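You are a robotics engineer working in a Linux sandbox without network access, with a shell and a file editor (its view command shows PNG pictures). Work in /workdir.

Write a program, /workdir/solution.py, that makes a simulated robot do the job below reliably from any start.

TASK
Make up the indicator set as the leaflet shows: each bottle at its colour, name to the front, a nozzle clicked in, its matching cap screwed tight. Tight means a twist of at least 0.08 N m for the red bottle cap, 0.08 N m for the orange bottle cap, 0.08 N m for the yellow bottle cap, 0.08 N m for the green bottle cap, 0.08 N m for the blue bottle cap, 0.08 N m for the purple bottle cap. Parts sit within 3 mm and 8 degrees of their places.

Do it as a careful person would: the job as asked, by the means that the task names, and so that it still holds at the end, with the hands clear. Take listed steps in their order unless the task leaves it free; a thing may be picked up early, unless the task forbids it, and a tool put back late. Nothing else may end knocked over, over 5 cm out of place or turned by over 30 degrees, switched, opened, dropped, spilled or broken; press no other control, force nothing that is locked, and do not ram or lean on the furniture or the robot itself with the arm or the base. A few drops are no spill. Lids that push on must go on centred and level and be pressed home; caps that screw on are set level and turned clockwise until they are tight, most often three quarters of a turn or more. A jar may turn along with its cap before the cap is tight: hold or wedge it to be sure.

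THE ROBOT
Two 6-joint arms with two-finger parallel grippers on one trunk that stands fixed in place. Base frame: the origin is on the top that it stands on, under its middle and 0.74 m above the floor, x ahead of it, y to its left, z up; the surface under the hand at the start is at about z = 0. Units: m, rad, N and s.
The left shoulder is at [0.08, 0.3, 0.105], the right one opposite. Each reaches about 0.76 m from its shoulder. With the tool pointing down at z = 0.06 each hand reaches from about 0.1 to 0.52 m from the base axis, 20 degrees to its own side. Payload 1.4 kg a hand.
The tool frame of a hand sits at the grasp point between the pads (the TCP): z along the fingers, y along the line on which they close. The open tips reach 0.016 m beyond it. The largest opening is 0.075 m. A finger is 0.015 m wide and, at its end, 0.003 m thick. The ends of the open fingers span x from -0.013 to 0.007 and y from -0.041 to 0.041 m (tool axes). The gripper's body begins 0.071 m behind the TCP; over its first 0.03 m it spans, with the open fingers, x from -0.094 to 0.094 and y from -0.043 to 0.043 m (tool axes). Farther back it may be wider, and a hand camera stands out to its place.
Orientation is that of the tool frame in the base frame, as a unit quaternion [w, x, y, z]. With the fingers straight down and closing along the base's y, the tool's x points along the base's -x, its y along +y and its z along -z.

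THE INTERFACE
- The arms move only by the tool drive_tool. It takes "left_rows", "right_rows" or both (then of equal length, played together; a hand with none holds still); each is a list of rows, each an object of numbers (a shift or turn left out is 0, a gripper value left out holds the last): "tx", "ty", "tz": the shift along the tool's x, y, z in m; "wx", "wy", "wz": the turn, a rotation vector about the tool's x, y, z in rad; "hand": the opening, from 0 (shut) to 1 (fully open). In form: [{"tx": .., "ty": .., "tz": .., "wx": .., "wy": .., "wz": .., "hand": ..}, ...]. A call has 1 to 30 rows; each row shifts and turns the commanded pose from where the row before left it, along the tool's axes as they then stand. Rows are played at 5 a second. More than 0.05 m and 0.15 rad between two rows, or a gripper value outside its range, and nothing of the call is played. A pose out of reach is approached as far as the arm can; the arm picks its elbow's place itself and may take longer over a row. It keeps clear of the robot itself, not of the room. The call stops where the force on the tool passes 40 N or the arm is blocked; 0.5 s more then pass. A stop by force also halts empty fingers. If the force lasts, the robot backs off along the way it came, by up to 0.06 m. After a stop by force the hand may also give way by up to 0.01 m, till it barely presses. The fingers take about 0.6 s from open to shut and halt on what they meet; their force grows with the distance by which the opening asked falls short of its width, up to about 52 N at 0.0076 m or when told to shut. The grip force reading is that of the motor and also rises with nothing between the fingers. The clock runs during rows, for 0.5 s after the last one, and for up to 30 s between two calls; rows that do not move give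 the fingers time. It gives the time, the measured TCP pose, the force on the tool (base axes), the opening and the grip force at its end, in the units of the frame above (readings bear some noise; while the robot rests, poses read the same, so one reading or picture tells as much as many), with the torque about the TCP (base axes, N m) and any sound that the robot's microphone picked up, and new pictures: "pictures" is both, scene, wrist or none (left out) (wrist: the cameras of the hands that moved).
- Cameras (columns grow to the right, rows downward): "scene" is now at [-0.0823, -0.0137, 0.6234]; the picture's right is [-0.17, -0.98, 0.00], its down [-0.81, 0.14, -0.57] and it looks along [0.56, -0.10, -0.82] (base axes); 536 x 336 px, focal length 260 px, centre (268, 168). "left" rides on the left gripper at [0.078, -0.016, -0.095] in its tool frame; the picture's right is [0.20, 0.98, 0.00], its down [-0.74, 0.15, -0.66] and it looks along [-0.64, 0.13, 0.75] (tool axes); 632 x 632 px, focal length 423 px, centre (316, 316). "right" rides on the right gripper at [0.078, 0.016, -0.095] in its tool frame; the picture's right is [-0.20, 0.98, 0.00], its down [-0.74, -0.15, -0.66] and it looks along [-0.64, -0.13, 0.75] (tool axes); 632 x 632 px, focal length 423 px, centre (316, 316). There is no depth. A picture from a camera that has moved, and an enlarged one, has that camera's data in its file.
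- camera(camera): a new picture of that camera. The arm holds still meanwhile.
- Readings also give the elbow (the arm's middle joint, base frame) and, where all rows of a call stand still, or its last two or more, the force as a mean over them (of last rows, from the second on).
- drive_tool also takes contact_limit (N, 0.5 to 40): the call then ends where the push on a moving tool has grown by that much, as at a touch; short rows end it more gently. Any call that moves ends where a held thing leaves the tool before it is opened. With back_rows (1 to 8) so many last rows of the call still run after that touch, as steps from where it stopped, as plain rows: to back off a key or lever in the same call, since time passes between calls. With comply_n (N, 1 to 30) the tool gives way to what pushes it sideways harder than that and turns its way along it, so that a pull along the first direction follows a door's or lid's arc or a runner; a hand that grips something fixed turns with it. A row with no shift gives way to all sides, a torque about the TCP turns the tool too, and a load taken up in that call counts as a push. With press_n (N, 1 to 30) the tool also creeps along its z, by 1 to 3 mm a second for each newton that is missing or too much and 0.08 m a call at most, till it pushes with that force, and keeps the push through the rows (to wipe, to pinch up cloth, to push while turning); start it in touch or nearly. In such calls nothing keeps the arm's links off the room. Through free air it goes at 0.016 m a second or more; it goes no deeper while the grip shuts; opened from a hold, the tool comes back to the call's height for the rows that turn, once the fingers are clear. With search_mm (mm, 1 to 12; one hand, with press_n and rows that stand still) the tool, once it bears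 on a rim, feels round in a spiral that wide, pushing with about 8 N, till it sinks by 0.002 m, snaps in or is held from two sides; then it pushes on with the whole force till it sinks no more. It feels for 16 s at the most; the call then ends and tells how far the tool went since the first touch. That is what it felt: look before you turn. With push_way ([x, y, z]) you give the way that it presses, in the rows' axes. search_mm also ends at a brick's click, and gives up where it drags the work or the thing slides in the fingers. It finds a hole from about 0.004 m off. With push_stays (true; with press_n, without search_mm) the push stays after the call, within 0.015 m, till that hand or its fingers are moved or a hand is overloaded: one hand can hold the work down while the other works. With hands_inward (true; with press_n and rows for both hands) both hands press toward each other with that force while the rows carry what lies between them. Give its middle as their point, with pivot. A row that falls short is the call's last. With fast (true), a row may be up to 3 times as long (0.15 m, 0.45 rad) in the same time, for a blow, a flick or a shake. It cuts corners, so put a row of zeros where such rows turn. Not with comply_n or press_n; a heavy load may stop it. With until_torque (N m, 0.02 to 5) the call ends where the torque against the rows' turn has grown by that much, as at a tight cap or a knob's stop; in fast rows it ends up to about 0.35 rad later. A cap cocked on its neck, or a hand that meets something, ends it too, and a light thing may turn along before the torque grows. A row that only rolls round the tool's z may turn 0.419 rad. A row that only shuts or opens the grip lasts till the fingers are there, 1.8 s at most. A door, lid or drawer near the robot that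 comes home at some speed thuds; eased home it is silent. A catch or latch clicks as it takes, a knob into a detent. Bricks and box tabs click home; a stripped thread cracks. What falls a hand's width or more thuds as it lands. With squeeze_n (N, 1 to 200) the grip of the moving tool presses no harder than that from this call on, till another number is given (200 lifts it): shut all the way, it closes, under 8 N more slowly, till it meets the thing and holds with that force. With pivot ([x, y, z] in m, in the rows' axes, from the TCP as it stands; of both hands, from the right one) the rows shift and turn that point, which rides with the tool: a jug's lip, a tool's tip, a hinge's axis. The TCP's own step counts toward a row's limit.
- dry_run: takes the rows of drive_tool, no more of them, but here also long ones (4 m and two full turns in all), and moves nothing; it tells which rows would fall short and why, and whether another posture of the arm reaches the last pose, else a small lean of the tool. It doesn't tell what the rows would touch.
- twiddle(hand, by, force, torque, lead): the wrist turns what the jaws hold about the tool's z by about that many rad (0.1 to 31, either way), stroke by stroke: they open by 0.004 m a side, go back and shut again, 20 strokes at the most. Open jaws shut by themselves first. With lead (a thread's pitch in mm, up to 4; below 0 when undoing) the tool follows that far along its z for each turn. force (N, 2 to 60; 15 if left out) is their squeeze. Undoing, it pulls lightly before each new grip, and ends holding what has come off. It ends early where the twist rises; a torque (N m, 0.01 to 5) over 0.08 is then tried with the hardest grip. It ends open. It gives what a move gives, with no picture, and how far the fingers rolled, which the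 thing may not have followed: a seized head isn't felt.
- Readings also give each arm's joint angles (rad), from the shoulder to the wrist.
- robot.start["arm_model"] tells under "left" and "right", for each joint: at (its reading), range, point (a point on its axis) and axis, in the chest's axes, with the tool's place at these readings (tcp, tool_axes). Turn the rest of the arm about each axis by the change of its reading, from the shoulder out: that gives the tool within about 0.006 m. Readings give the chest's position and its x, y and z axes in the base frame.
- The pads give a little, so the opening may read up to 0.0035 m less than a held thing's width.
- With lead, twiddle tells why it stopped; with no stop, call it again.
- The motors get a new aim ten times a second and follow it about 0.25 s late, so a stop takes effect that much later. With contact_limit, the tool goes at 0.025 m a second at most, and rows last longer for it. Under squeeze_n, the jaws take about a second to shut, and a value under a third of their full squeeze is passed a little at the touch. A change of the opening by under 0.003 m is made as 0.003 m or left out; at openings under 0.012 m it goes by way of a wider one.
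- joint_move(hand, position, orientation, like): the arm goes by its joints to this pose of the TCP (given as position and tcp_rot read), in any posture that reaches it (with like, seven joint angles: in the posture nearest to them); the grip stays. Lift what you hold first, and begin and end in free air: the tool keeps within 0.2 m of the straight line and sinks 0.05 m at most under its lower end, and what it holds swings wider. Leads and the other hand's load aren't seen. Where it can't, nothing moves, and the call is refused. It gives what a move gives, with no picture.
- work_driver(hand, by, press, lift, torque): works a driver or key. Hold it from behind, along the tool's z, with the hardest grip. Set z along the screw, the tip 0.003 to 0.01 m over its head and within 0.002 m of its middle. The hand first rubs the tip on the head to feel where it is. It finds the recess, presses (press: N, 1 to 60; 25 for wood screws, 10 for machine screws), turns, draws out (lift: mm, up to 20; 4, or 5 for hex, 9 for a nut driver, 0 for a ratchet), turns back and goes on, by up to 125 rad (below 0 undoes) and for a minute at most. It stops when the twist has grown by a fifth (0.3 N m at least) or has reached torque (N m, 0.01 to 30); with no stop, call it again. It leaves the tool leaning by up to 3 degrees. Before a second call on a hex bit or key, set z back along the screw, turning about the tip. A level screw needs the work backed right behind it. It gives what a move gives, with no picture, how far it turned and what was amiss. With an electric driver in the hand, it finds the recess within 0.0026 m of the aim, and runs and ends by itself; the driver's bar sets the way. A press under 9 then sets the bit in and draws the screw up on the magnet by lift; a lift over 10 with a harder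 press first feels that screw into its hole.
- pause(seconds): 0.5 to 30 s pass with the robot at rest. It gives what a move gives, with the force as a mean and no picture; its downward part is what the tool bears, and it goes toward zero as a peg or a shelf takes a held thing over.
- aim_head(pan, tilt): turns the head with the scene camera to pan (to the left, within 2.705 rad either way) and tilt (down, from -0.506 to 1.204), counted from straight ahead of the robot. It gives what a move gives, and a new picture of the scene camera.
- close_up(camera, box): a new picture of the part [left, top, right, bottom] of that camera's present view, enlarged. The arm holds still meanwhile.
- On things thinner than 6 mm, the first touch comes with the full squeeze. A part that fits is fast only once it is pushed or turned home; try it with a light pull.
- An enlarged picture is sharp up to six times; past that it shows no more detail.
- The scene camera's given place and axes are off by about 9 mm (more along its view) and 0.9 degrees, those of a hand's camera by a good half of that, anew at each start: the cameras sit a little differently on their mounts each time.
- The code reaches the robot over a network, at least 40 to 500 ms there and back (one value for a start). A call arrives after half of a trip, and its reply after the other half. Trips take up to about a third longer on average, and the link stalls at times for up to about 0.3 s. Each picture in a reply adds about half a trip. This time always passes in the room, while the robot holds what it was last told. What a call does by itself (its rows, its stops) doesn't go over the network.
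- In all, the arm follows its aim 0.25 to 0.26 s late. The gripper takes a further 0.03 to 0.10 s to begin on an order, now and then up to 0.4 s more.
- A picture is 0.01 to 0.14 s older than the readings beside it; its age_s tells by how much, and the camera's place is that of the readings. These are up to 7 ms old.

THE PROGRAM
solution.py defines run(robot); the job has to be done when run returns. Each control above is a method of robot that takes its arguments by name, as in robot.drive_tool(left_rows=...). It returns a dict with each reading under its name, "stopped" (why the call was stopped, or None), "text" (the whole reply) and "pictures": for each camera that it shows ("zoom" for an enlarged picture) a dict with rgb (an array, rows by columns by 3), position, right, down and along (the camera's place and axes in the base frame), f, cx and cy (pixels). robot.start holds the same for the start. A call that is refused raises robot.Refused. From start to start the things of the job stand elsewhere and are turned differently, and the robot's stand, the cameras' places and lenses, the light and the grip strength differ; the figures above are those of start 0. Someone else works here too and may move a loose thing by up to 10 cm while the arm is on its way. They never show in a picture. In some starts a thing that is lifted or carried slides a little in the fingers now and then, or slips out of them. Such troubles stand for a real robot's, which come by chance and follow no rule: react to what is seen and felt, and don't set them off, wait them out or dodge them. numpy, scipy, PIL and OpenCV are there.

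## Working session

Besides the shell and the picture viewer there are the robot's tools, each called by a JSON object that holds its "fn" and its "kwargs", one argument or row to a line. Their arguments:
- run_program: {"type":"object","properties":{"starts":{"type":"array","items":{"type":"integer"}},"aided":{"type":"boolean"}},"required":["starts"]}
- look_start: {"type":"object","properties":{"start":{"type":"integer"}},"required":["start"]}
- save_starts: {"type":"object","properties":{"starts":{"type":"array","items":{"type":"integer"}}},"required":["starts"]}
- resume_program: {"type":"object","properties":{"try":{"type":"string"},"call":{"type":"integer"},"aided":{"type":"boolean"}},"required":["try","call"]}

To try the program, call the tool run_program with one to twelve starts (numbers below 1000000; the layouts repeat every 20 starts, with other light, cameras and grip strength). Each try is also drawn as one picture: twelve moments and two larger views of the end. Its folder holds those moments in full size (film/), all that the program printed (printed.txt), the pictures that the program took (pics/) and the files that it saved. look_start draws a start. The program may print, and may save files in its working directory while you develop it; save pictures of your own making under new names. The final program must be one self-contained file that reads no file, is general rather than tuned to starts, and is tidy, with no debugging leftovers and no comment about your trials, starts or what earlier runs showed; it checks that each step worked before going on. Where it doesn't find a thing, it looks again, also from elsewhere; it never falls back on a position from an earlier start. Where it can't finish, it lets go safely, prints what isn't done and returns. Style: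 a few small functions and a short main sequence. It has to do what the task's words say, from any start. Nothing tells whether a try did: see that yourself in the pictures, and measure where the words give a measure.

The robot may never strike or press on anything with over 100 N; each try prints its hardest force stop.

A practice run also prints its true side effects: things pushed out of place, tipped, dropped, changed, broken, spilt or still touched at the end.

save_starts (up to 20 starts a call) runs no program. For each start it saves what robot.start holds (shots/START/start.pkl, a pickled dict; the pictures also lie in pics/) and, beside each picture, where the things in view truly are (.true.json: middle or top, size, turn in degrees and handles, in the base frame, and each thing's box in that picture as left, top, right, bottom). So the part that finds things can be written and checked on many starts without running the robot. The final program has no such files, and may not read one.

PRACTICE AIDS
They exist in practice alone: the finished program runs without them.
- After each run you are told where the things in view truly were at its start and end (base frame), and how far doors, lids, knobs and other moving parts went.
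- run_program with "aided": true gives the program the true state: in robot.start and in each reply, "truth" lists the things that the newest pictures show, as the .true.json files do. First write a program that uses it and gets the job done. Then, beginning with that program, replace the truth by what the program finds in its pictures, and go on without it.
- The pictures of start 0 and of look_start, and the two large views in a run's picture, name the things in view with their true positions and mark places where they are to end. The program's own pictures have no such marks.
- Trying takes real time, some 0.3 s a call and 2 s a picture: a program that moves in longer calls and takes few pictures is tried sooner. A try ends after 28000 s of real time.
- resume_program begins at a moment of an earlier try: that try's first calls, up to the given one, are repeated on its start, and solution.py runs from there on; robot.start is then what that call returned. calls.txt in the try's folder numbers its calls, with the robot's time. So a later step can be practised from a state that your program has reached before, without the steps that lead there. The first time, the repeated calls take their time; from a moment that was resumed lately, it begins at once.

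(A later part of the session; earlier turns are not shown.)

```bash
cd /workdir && wc -l src/* && cat src/a_geo.py src/b_shapes.py src/c_vision.py
```

```text
  127 src/a_geo.py
   75 src/b_shapes.py
  257 src/c_vision.py
   62 src/d_room.py
  250 src/e_arm.py
  256 src/f_bench.py
  138 src/g_look.py
  280 src/h_carry.py
  182 src/i_steps.py
   13 src/z_main.py
 1640 total
"""Make up the indicator set: bottles into the rack, nozzles into the bottles, caps screwed on.

Poses are 4x4 matrices in the base frame. A part's frame has its origin under its middle and z along
its axis; a bottle's name faces its -x. The parts' outlines are fitted to the camera pictures, the arms
are calibrated on the rack, and every grip and every fitting is checked before the next step.
"""
import copy
import itertools
from contextlib import suppress
from dataclasses import dataclass, field

import cv2
import numpy as np
from scipy.optimize import least_squares, linear_sum_assignment
from scipy.spatial.transform import Rotation

# ---------------------------------------------------------------- geometry

X, Y, Z = np.eye(3)
MM, DEG = 0.001, np.pi / 180


def shift(x=0.0, y=0.0, z=0.0):
    """Translation(s); the arguments may be arrays."""
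    x, y, z = np.broadcast_arrays(x, y, z)
    T = np.tile(np.eye(4), x.shape + (1, 1))
    T[..., :3, 3] = np.stack([x, y, z], -1)
    return T


def turn(axis, angle):
    """Rotation(s) about the coordinate axis 0, 1 or 2."""
    T = np.tile(np.eye(4), np.shape(angle) + (1, 1))
    i, j = (axis + 1) % 3, (axis + 2) % 3
    T[..., i, i] = T[..., j, j] = np.cos(angle)
    T[..., j, i], T[..., i, j] = np.sin(angle), -np.sin(angle)
    return T


def twist(d):
    """The pose of a shift d[:3] with a rotation vector d[3:]."""
    T = shift(*d[:3])
    T[:3, :3] = cv2.Rodrigues(np.array(d[3:6], float))[0]
    return T


def untwist(T):
    return np.concatenate([T[..., :3, 3], Rotation.from_matrix(T[..., :3, :3]).as_rotvec()], -1)


def apply(T, points):
    return points @ np.swapaxes(T[..., :3, :3], -1, -2) + T[..., None, :3, 3]


def unit(v):
    return v / (np.linalg.norm(v, axis=-1, keepdims=True) + 1e-12)


def ramp(value, low, high):
    return np.clip((value - low) / (high - low), 0, 1)


def at(T):
    return T[..., :3, 3]


def apart(A, B):
    return np.linalg.norm(at(A) - at(B), axis=-1)


def lean(T):
    return np.arccos(np.clip(T[..., 2, 2], -1, 1))


def heading(v):
    return np.arctan2(v[..., 1], v[..., 0])


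inv = np.linalg.inv
DOWN = turn(1, np.pi)

# ---------------------------------------------------------------- arm kinematics

SIDE = {"left": 1, "right": -1}
UPPER_ARM, FOREARM, FOREARM_BEND, WRIST = 0.264, 0.2522, 0.2404, 0.074
SHOULDER, HAND = shift(0.02, 0, 0.105), shift(0.044, 0, 0.1663)
JOINT_LOW = np.array([-1.9, -1.2, 0.3, -1.535, -1.3, -2.059])
JOINT_HIGH = np.array([1.9, 1.9, 3.0, 1.535, 1.3, 2.059])


def arm_base(side):
    return shift(0.06, 0.3 * SIDE[side])


def arm_frames(side, q):
    """Frames of shoulder, elbow, wrist, hand and TCP for joint angles q (..., 6)."""
    shoulder = arm_base(side) @ turn(2, q[..., 0]) @ SHOULDER @ turn(1, q[..., 1])
    elbow = shoulder @ shift(z=UPPER_ARM) @ turn(1, q[..., 2] - FOREARM_BEND)
    wrist = elbow @ shift(z=FOREARM) @ turn(1, q[..., 3] + FOREARM_BEND)
    hand = wrist @ shift(z=WRIST) @ turn(0, q[..., 4]) @ turn(2, q[..., 5])
    return shoulder, elbow, wrist, hand, hand @ HAND


def forward(side, q):
    return arm_frames(side, q)[-1]


def inverse(side, T):
    """Joint angles for TCP poses; NaN out of reach."""
    hand = inv(arm_base(side)) @ T @ inv(HAND)
    yaw = heading(at(hand))
    hand = inv(SHOULDER) @ turn(2, -yaw) @ hand
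    pitch = np.arctan2(hand[..., 0, 2], hand[..., 2, 2]) % (2 * np.pi)
    swing = -np.arcsin(np.clip(hand[..., 1, 2], -1, 1))
    roll = heading((turn(0, -swing) @ turn(1, -pitch) @ hand)[..., :3, 0])
    r, z = hand[..., 0, 3] - WRIST * np.sin(pitch), hand[..., 2, 3] - WRIST * np.cos(pitch)
    cosine = (r * r + z * z - UPPER_ARM ** 2 - FOREARM ** 2) / (2 * UPPER_ARM * FOREARM)
    bend = np.arccos(np.where(abs(cosine) < 1, cosine, np.nan))
    upper = np.arctan2(r, z) - np.arctan2(FOREARM * np.sin(bend), UPPER_ARM + FOREARM * cosine)
    elbow = bend + FOREARM_BEND
    return np.stack([yaw, upper, elbow, pitch - upper - elbow, swing, roll], -1)


def joint_room(q):
    """The angle left to the nearest joint limit."""
    return np.nan_to_num(np.minimum(q - JOINT_LOW, JOINT_HIGH - q).min(-1), nan=-1)


# ---------------------------------------------------------------- the things' shapes

COLOURS = ["red", "orange", "yellow", "green", "blue", "purple"]
HUES = {"red": (1, 9), "orange": (21, 8), "yellow": (46, 10), "green": (142, 28), "blue": (221, 16),
        "purple": (277, 22), "amber": (20, 12), "wood": (30, 8)}  # hue and its spread, degrees
RACK_TOP, SOCKET_FLOOR, SOCKET_PITCH = 0.022, 0.005, 0.058
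BLOCK_TOP, HOLE_PITCH = 0.016, 0.045
BOTTLE_TOP, STEM = 0.076, 0.008
WIDTH = {"bottle": 0.032, "nozzle": 0.015, "cap": 0.025}
HEIGHT = {"bottle": BOTTLE_TOP, "nozzle": 0.031, "cap": 0.040}
SEAT = {"bottle": 0, "nozzle": BOTTLE_TOP - STEM, "cap": 0.064}  # a part's height in the set, over the socket's floor
LEAFLET_LEAN = turn(1, 26 * DEG)


@dataclass
class Piece:
    """A convex piece of a thing, told from its surroundings by one feature of the picture."""
    corners: np.ndarray
    feature: str
    normal: np.ndarray = None  # a flat piece shows only from this side
    weight: float = 1.0
    rim: str = None  # the feature to go by where the piece's edge is that of the whole thing


def rings(*profile):
    a = np.linspace(0, 2 * np.pi, 40, endpoint=False)
    return np.vstack([np.c_[r * np.cos(a), r * np.sin(a), 0 * a + z] for r, z in profile]) * MM


def squares(*profile):
    """Squares with rounded corners, from (half width, corner radius, height) in mm."""
    a = np.repeat(np.arange(4), 5) * np.pi / 2
    b = a + np.tile(np.linspace(0, np.pi / 2, 5), 4)
    corner = np.sqrt(2) * np.c_[np.cos(a + np.pi / 4), np.sin(a + np.pi / 4)]
    return np.vstack([np.c_[corner * (h - r) + r * np.c_[np.cos(b), np.sin(b)], 0 * a + z]
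                      for h, r, z in profile]) * MM


def box(xs, ys, zs):
    return np.array(list(itertools.product(xs, ys, zs))) * MM


def shape(kind, colour=None):
    if kind == "bottle":
        rim = colour + "|amber"
        return [Piece(squares((15.5, 5, 0), (15.5, 5, 17.3)), "amber", None, 0.4, rim),
                Piece(squares((16, 5, 17.3), (16, 5, 52)), "vivid " + colour, None, 1, rim),
                Piece(squares((15.8, 5, 52), (15.6, 5, 54.7), (8, 8, 63)), "amber", None, 0.4, rim),
                Piece(rings((8.8, 63), (8.8, 76)), "amber", None, 0.9, rim)]
    if kind == "cap":
        return [Piece(rings((12.6, 0), (12.6, 21.7), (7.1, 40)), "vivid " + colour)]
    if kind == "nozzle":
        return [Piece(rings(*profile), colour or "light")
                for profile in ([(5.4, 0), (5.7, 8)], [(7.6, 8), (7.6, 16.5)], [(4.6, 16.5), (1.5, 31)])]
    if kind == "block":
        return [Piece(box([-20, 20], [-135, 135], [0, 16]), "wood")]
    if kind == "leaflet":
        return [Piece(box([0], [-210, 210], [0, 297]), "paper", -X)]
    top = [RACK_TOP / MM]
    tags = [Piece(box([-44, -24], (2.5 - i) * SOCKET_PITCH / MM + np.array([-20, 20]), top), c, Z)
            for i, c in enumerate(COLOURS)]
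    return tags + [Piece(box([-48, 26], [-178, 178], top), "light", Z, 0.5)]


FINGER_EDGE = np.array([[-39.8, 0, -30], [-17.2, 0, 2.8], [-5.4, 0, 16], [5.2, 0, 16], [6.2, 2.4, 15.9],
                        [7.4, 6.6, -12.8], [8.5, 16.7, -40]]) * MM


def finger_pieces(opening):
    """Both fingers in the tool frame, each as its tip and its root."""
    tip = np.vstack([FINGER_EDGE[1:6], np.array([[-27.9, 0, -12.8], [7.4, 0, -12.8]]) * MM])
    root = np.vstack([tip[-3:], np.array([[-63.9, 0, -65], [9.5, 26, -65], [9.5, 0, -65]]) * MM])
    return [Piece((part + Y * opening / 2) * [1, s, 1], "dark") for s in (1, -1) for part in (tip, root)]


# ---------------------------------------------------------------- fitting outlines to pictures

def picture_pose(picture):
    T = shift(*picture["position"])
    T[:3, :3] = Rotation.from_matrix(np.array([picture[k] for k in ("right", "down", "along")]).T).as_matrix()
    return T


class View:
    """A picture with the pose of its camera, and a mask of what is open to view in it."""

    def __init__(self, picture, pose):
        self.rgb = np.asarray(picture["rgb"], np.float32)
        self.pose, self.f = pose, picture["f"]
        self.centre = np.array([picture["cx"], picture["cy"]]) - 0.5
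        self.open = np.ones(self.rgb.shape[:2], np.float32)
        self.features = {}

    def project(self, points):
        p = (points - at(self.pose)) @ self.pose[:3, :3]
        return p[..., :2] / np.maximum(p[..., 2:], 1e-3) * self.f + self.centre

    def on_level(self, uv, z):
        """Where the rays through the pixels uv meet the height z."""
        ray = np.append((uv - self.centre) / self.f, np.ones(np.shape(uv)[:-1] + (1,)), -1) @ self.pose[:3, :3].T
        return at(self.pose) + ray * (z - self.pose[2, 3]) / np.minimum(ray[..., 2:], -1e-3)

    def pixels_per_m(self, T):
        return self.f / max((at(T) - at(self.pose)) @ self.pose[:3, 2], 0.02)

    def without(self, bodies, margin=2):
        """This view with convex bodies, each given by its corners, masked out."""
        view = copy.copy(self)
        view.open = self.open.copy()
        for corners in bodies:
            ahead = corners[(corners - at(self.pose)) @ self.pose[:3, 2] > 0.02]
            if len(ahead):
                hull = cv2.convexHull(self.project(ahead).astype(np.int32))
                cv2.fillConvexPoly(view.open, hull, 0)
                cv2.polylines(view.open, [hull], True, 0, 2 * margin)
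        return view

    def feature(self, name):
        """An image that is higher by about 1 on a piece with this feature than beside it."""
        if name not in self.features:
            self.features[name] = self.make_feature(name).astype(np.float32)
        return self.features[name]

    def make_feature(self, name):
        if "|" in name:
            return np.maximum(*map(self.feature, name.split("|")))
        smooth = cv2.GaussianBlur(self.rgb, (0, 0), 0.8)
        if name == "hsv":
            return cv2.cvtColor(smooth, cv2.COLOR_RGB2HSV)
        if name in ("dark", "shaded"):
            return -np.log(smooth.min(2) + 8) / (0.4 if name == "dark" else 0.2)
        hue, saturation, value = np.moveaxis(self.feature("hsv"), -1, 0)
        if name == "light":
            return np.log(np.maximum(smooth.min(2), 40)) / 0.2
        if name == "paper":
            return cv2.morphologyEx(self.feature("light"), cv2.MORPH_CLOSE, np.ones((9, 9)))
        middle, spread = HUES[name.split()[-1]]
        match = np.exp(-(((hue - middle + 180) % 360 - 180) / spread) ** 4) * ramp(value * saturation, 8, 18)
        if name == "vivid orange":  # of the hue of the glass, which is duller
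            return match * np.minimum(value * saturation / 40, 3)
        return match * (ramp(saturation, 0.15, 0.35) if name == "amber" else ramp(saturation, 0.25, 0.45))


def sample(image, uv):
    """Bilinear samples of an image at pixels uv (..., 2); zero outside it."""
    flat = np.clip(uv, -99, 9999).reshape(-1, 2).astype(np.float32)
    maps = np.pad(flat, ((0, -len(flat) % 256 + 256), (0, 0))).reshape(-1, 256, 2)
    values = cv2.remap(image, maps, None, cv2.INTER_LINEAR)
    return values.reshape((-1,) + image.shape[2:])[:len(flat)].reshape(uv.shape[:-1] + image.shape[2:])


@dataclass
class Outline:
    points: np.ndarray  # in the thing's frame
    normals: np.ndarray  # outward, in the picture
    features: np.ndarray
    weights: np.ndarray


def outline(pieces, T, view, count=40):
    """Points along the visible outlines of a thing's pieces at the pose T."""
    eye = at(inv(T) @ view.pose)
    hulls = []
    for piece in pieces:
        if piece.normal is None or unit(eye - piece.corners.mean(0)) @ piece.normal > 0.1:
            uv = view.project(apply(T, piece.corners))
            order = cv2.convexHull(uv.astype(np.float32), returnPoints=False)[:, 0]
            order = np.append(order, order[0])
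            step = np.diff(uv[order], axis=0)
            hulls.append((piece, order, uv[order], step, unit(step[:, ::-1] * [1, -1])))
    parts = [(np.zeros((0, 3)), np.zeros((0, 2)), np.zeros(0, object), np.zeros(0))]
    for piece, order, uv, step, normals in hulls:
        length = np.append(0, np.cumsum(np.linalg.norm(step, axis=1)))
        n = int(count * np.clip(np.ptp(piece.corners, axis=0).max() / 0.035, 0.6, 4))
        place = np.interp((np.arange(n) + 0.5) / n * length[-1], length, np.arange(len(length)))
        i = np.minimum(place.astype(int), len(step) - 1)
        points = piece.corners[order[i]] + np.diff(piece.corners[order], axis=0)[i] * (place - i)[:, None]
        normal, keep = normals[i], np.ones(n, bool)
        features, weights = np.full(n, piece.rim or piece.feature, object), np.full(n, piece.weight)
        beyond = view.project(apply(T, points)) + normal * [[[1]], [[4]]]
        for other, _, other_uv, _, other_normals in hulls:
            if other is piece or other.normal is not None:
                continue
            inside, well_inside = ((beyond[:, :, None] - other_uv[:-1]) * other_normals).sum(3).max(2) < 0
            mine, its = piece.corners[:, 2].mean(), other.corners[:, 2].mean()
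            if other.feature == piece.feature or (its - mine) * (eye[2] - (its + mine) / 2) > 0:
                keep &= ~inside
                continue
            keep &= well_inside | ~inside
            plainer = max(piece, other, key=lambda p: p.weight)
            features[inside], weights[inside] = plainer.feature, plainer.weight
            normal[inside] = normals[i][inside] * (1 if plainer is piece else -1)
        parts.append((points[keep], normal[keep], features[keep], weights[keep]))
    return Outline(*map(np.concatenate, zip(*parts)))


def contrasts(view, line, uv, band):
    """How much more of each outline point's feature lies inside the pixels uv (points, n, 2) than outside,
    and whether both sides are open to view. A shaded thing may be lighter or darker than what is behind it."""
    sides = uv + band * np.array([-1, 1])[:, None, None, None] * line.normals[:, None]
    contrast = np.zeros(uv.shape[:-1], np.float32)
    for name in set(line.features):
        inner, outer = sample(view.feature(name), sides[:, line.features == name])
        contrast[line.features == name] = abs(inner - outer) if name == "shaded" else inner - outer
    return np.clip(contrast, -0.3, 1), (sample(view.open, sides) > 0.99).all(0)


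def support(view, line, T, shifts, band):
    """How well the picture shows the outline at T moved by each of the shifts: up to 1."""
    contrast, shown = contrasts(view, line, view.project(apply(T, line.points)[:, None] + shifts), band)
    weight = line.weights[:, None] * shown
    return (contrast * weight).sum(0) / np.maximum(weight.sum(0), 0.6 * line.weights.sum() + 1e-6)


def find_edges(view, line, T, reach):
    """The edge within reach pixels of each outline point: its pixel, and whether it is found or hidden."""
    uv = view.project(apply(T, line.points))
    steps = np.arange(-reach - 2, reach + 2.1, 0.5)
    track = uv[:, None] + line.normals[:, None] * steps[:, None]
    along = line.normals[:, None, ::-1] * [1, -1]
    colours = sum(sample(view.rgb, track + k * along) for k in (-1, 0, 1)) / 3
    slope = np.linalg.norm(np.gradient(cv2.GaussianBlur(colours, (5, 1), 0), axis=1), axis=2)
    contrast, shown = contrasts(view, line, track, 2)
    contrast = contrast.clip(0) * shown * (abs(steps) <= reach)
    peak = (slope >= np.roll(slope, 1, 1)) & (slope >= np.roll(slope, -1, 1))
    best = (np.sqrt(slope) * peak * contrast / (1 + (steps / reach) ** 2)).argmax(1).clip(1, len(steps) - 2)
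    rows = np.arange(len(uv))
    a, b, c = (slope[rows, best + k] for k in (-1, 0, 1))
    offset = steps[best] + 0.5 * np.clip((c - a) / (2 * (2 * b - a - c) + 1e-6), -1, 1)
    hidden = ~shown[:, len(steps) // 2]
    return uv + line.normals * offset[:, None], (contrast[rows, best] > 0.25) & ~hidden, hidden


@dataclass
class Fit:
    pose: np.ndarray
    score: float  # the share of the visible outline that lies on an edge
    shown: float  # the share of the outline that is visible
    information: np.ndarray = None


def fit(pieces, T, views, freedom, reach=4 * MM, tracer=outline):
    """Refine the pose T on the views' edges. The columns of freedom are its likely twists."""
    x = np.zeros(freedom.shape[1])
    for narrowing in (1, 0.7, 0.45, 0.3, 0.15, 0.1):
        pose, found = T @ twist(freedom @ x), []
        for view in views:
            line = tracer(pieces, pose, view)
            pixels = float(np.clip(np.ceil(reach * narrowing * view.pixels_per_m(pose)), 2, 40))
            if len(line.points):
                found.append((view, line, *find_edges(view, line, pose, pixels), pixels))
        if not found:
            return Fit(T, 0, 0)
        weights = np.concatenate([line.weights * ok for _, line, _, ok, _, _ in found])
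        scale = np.concatenate([np.full(len(ok), max(pixels / 4, 0.6)) for _, _, _, ok, _, pixels in found])

        def misses(x):
            moved = T @ twist(freedom @ x)
            return np.concatenate([((view.project(apply(moved, line.points)) - edges) * line.normals).sum(1)
                                   for view, line, edges, *_ in found])

        for _ in range(3):
            miss = misses(x)
            J = np.array([misses(x + 1e-3 * e) - miss for e in np.eye(len(x))]).T / 1e-3
            w = weights / (1 + (miss / scale) ** 2) ** 2 / (3 * scale) ** 2
            information = J.T @ (J * w[:, None])
            x = x - np.linalg.solve(information + np.eye(len(x)), J.T @ (miss * w) + x)
    everything = np.concatenate([line.weights for _, line, *_ in found])
    visible = everything[~np.concatenate([hidden for *_, hidden, _ in found])].sum()
    score = weights[abs(misses(x)) < max(1.5, 0.6 * MM * views[0].pixels_per_m(pose))].sum() / max(visible, 1)
    return Fit(T @ twist(freedom @ x), score, visible / everything.sum(), information)


def spread(shifts, turns):
    """A freedom with these deviations along (mm) and about (degrees) a thing's own axes."""
    return np.diag(np.r_[np.broadcast_to(shifts, 3) * MM, np.broadcast_to(turns, 3) * DEG])


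def spread_in(frame, T, shifts, turns):
    """A freedom for the pose T with deviations along and about the axes of another frame, about its origin."""
    F = inv(T) @ frame
    R = F[:3, :3]
    return np.block([[R, np.cross(at(F), R.T).T], [np.zeros((3, 3)), R]]) @ spread(shifts, turns)


def search(pieces, poses, view, radius, step):
    """The best supported of the poses, each slid over the table within the radius, and its support."""
    grid = np.arange(-radius, radius + 1e-6, step)
    shifts = np.array([(x, y, 0) for x in grid for y in grid])
    best = (-1, poses[0])
    for T in poses:
        line = outline(pieces, T, view, 20)
        if len(line.points):
            scores = support(view, line, T, shifts, max(1.5, 0.8 * step * view.pixels_per_m(T)))
            if scores.max() > best[0]:
                best = (scores.max(), shift(*shifts[scores.argmax()]) @ T)
    return best[::-1]


def finger_outline(opening, T, view):
    """The long edges that the fingers show to their own hand's camera."""
    points, normals = [], []
    for s, (i, n) in itertools.product((1, -1), [(0, 24), (1, 8), (3, 3), (4, 14), (5, 14)]):
        ends = (FINGER_EDGE[i:i + 2] + Y * opening / 2) * [1, s, 1]
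        points.append(np.linspace(*ends, n + 4)[2:-2])
        a, b = view.project(apply(T, ends))
        normals.append(np.tile(unit(b - a)[::-1] * [s, -s], (n, 1)))
    points = np.vstack(points)
    return Outline(points, np.vstack(normals), np.full(len(points), "dark"), np.ones(len(points)))


def nominal_mount(side):
    """The pose of a hand's camera in its tool frame, as built."""
    s = SIDE[side]
    right, along = unit(np.array([0.2027 * s, 0.9792, 0])), unit(np.array([-0.643, 0.1331 * s, 0.7542]))
    T = shift(0.078, -0.016 * s, -0.0955)
    T[:3, :3] = np.array([right, np.cross(along, right), along]).T
    return T


def fit_mount(side, pictures, opening):
    """Where a hand's camera really sits, from the fingers in its pictures."""
    views = [View(picture, nominal_mount(side)) for picture in pictures]
    line, middle = finger_outline(opening, np.eye(4), views[0]), np.zeros(3)
    for step in (3 * MM, 1.5 * MM, 0.7 * MM):
        shifts = middle + np.array(list(itertools.product(range(-7, 8), repeat=3))) * step
        middle = shifts[sum(support(v, line, np.eye(4), shifts, step * 3000) for v in views).argmax()]
    T = shift(*middle)
    found = fit(opening, T, views, spread_in(nominal_mount(side), T, 5, 0.4), 3 * MM, finger_outline)
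    return Fit(inv(found.pose) @ nominal_mount(side), found.score, found.shown)
```

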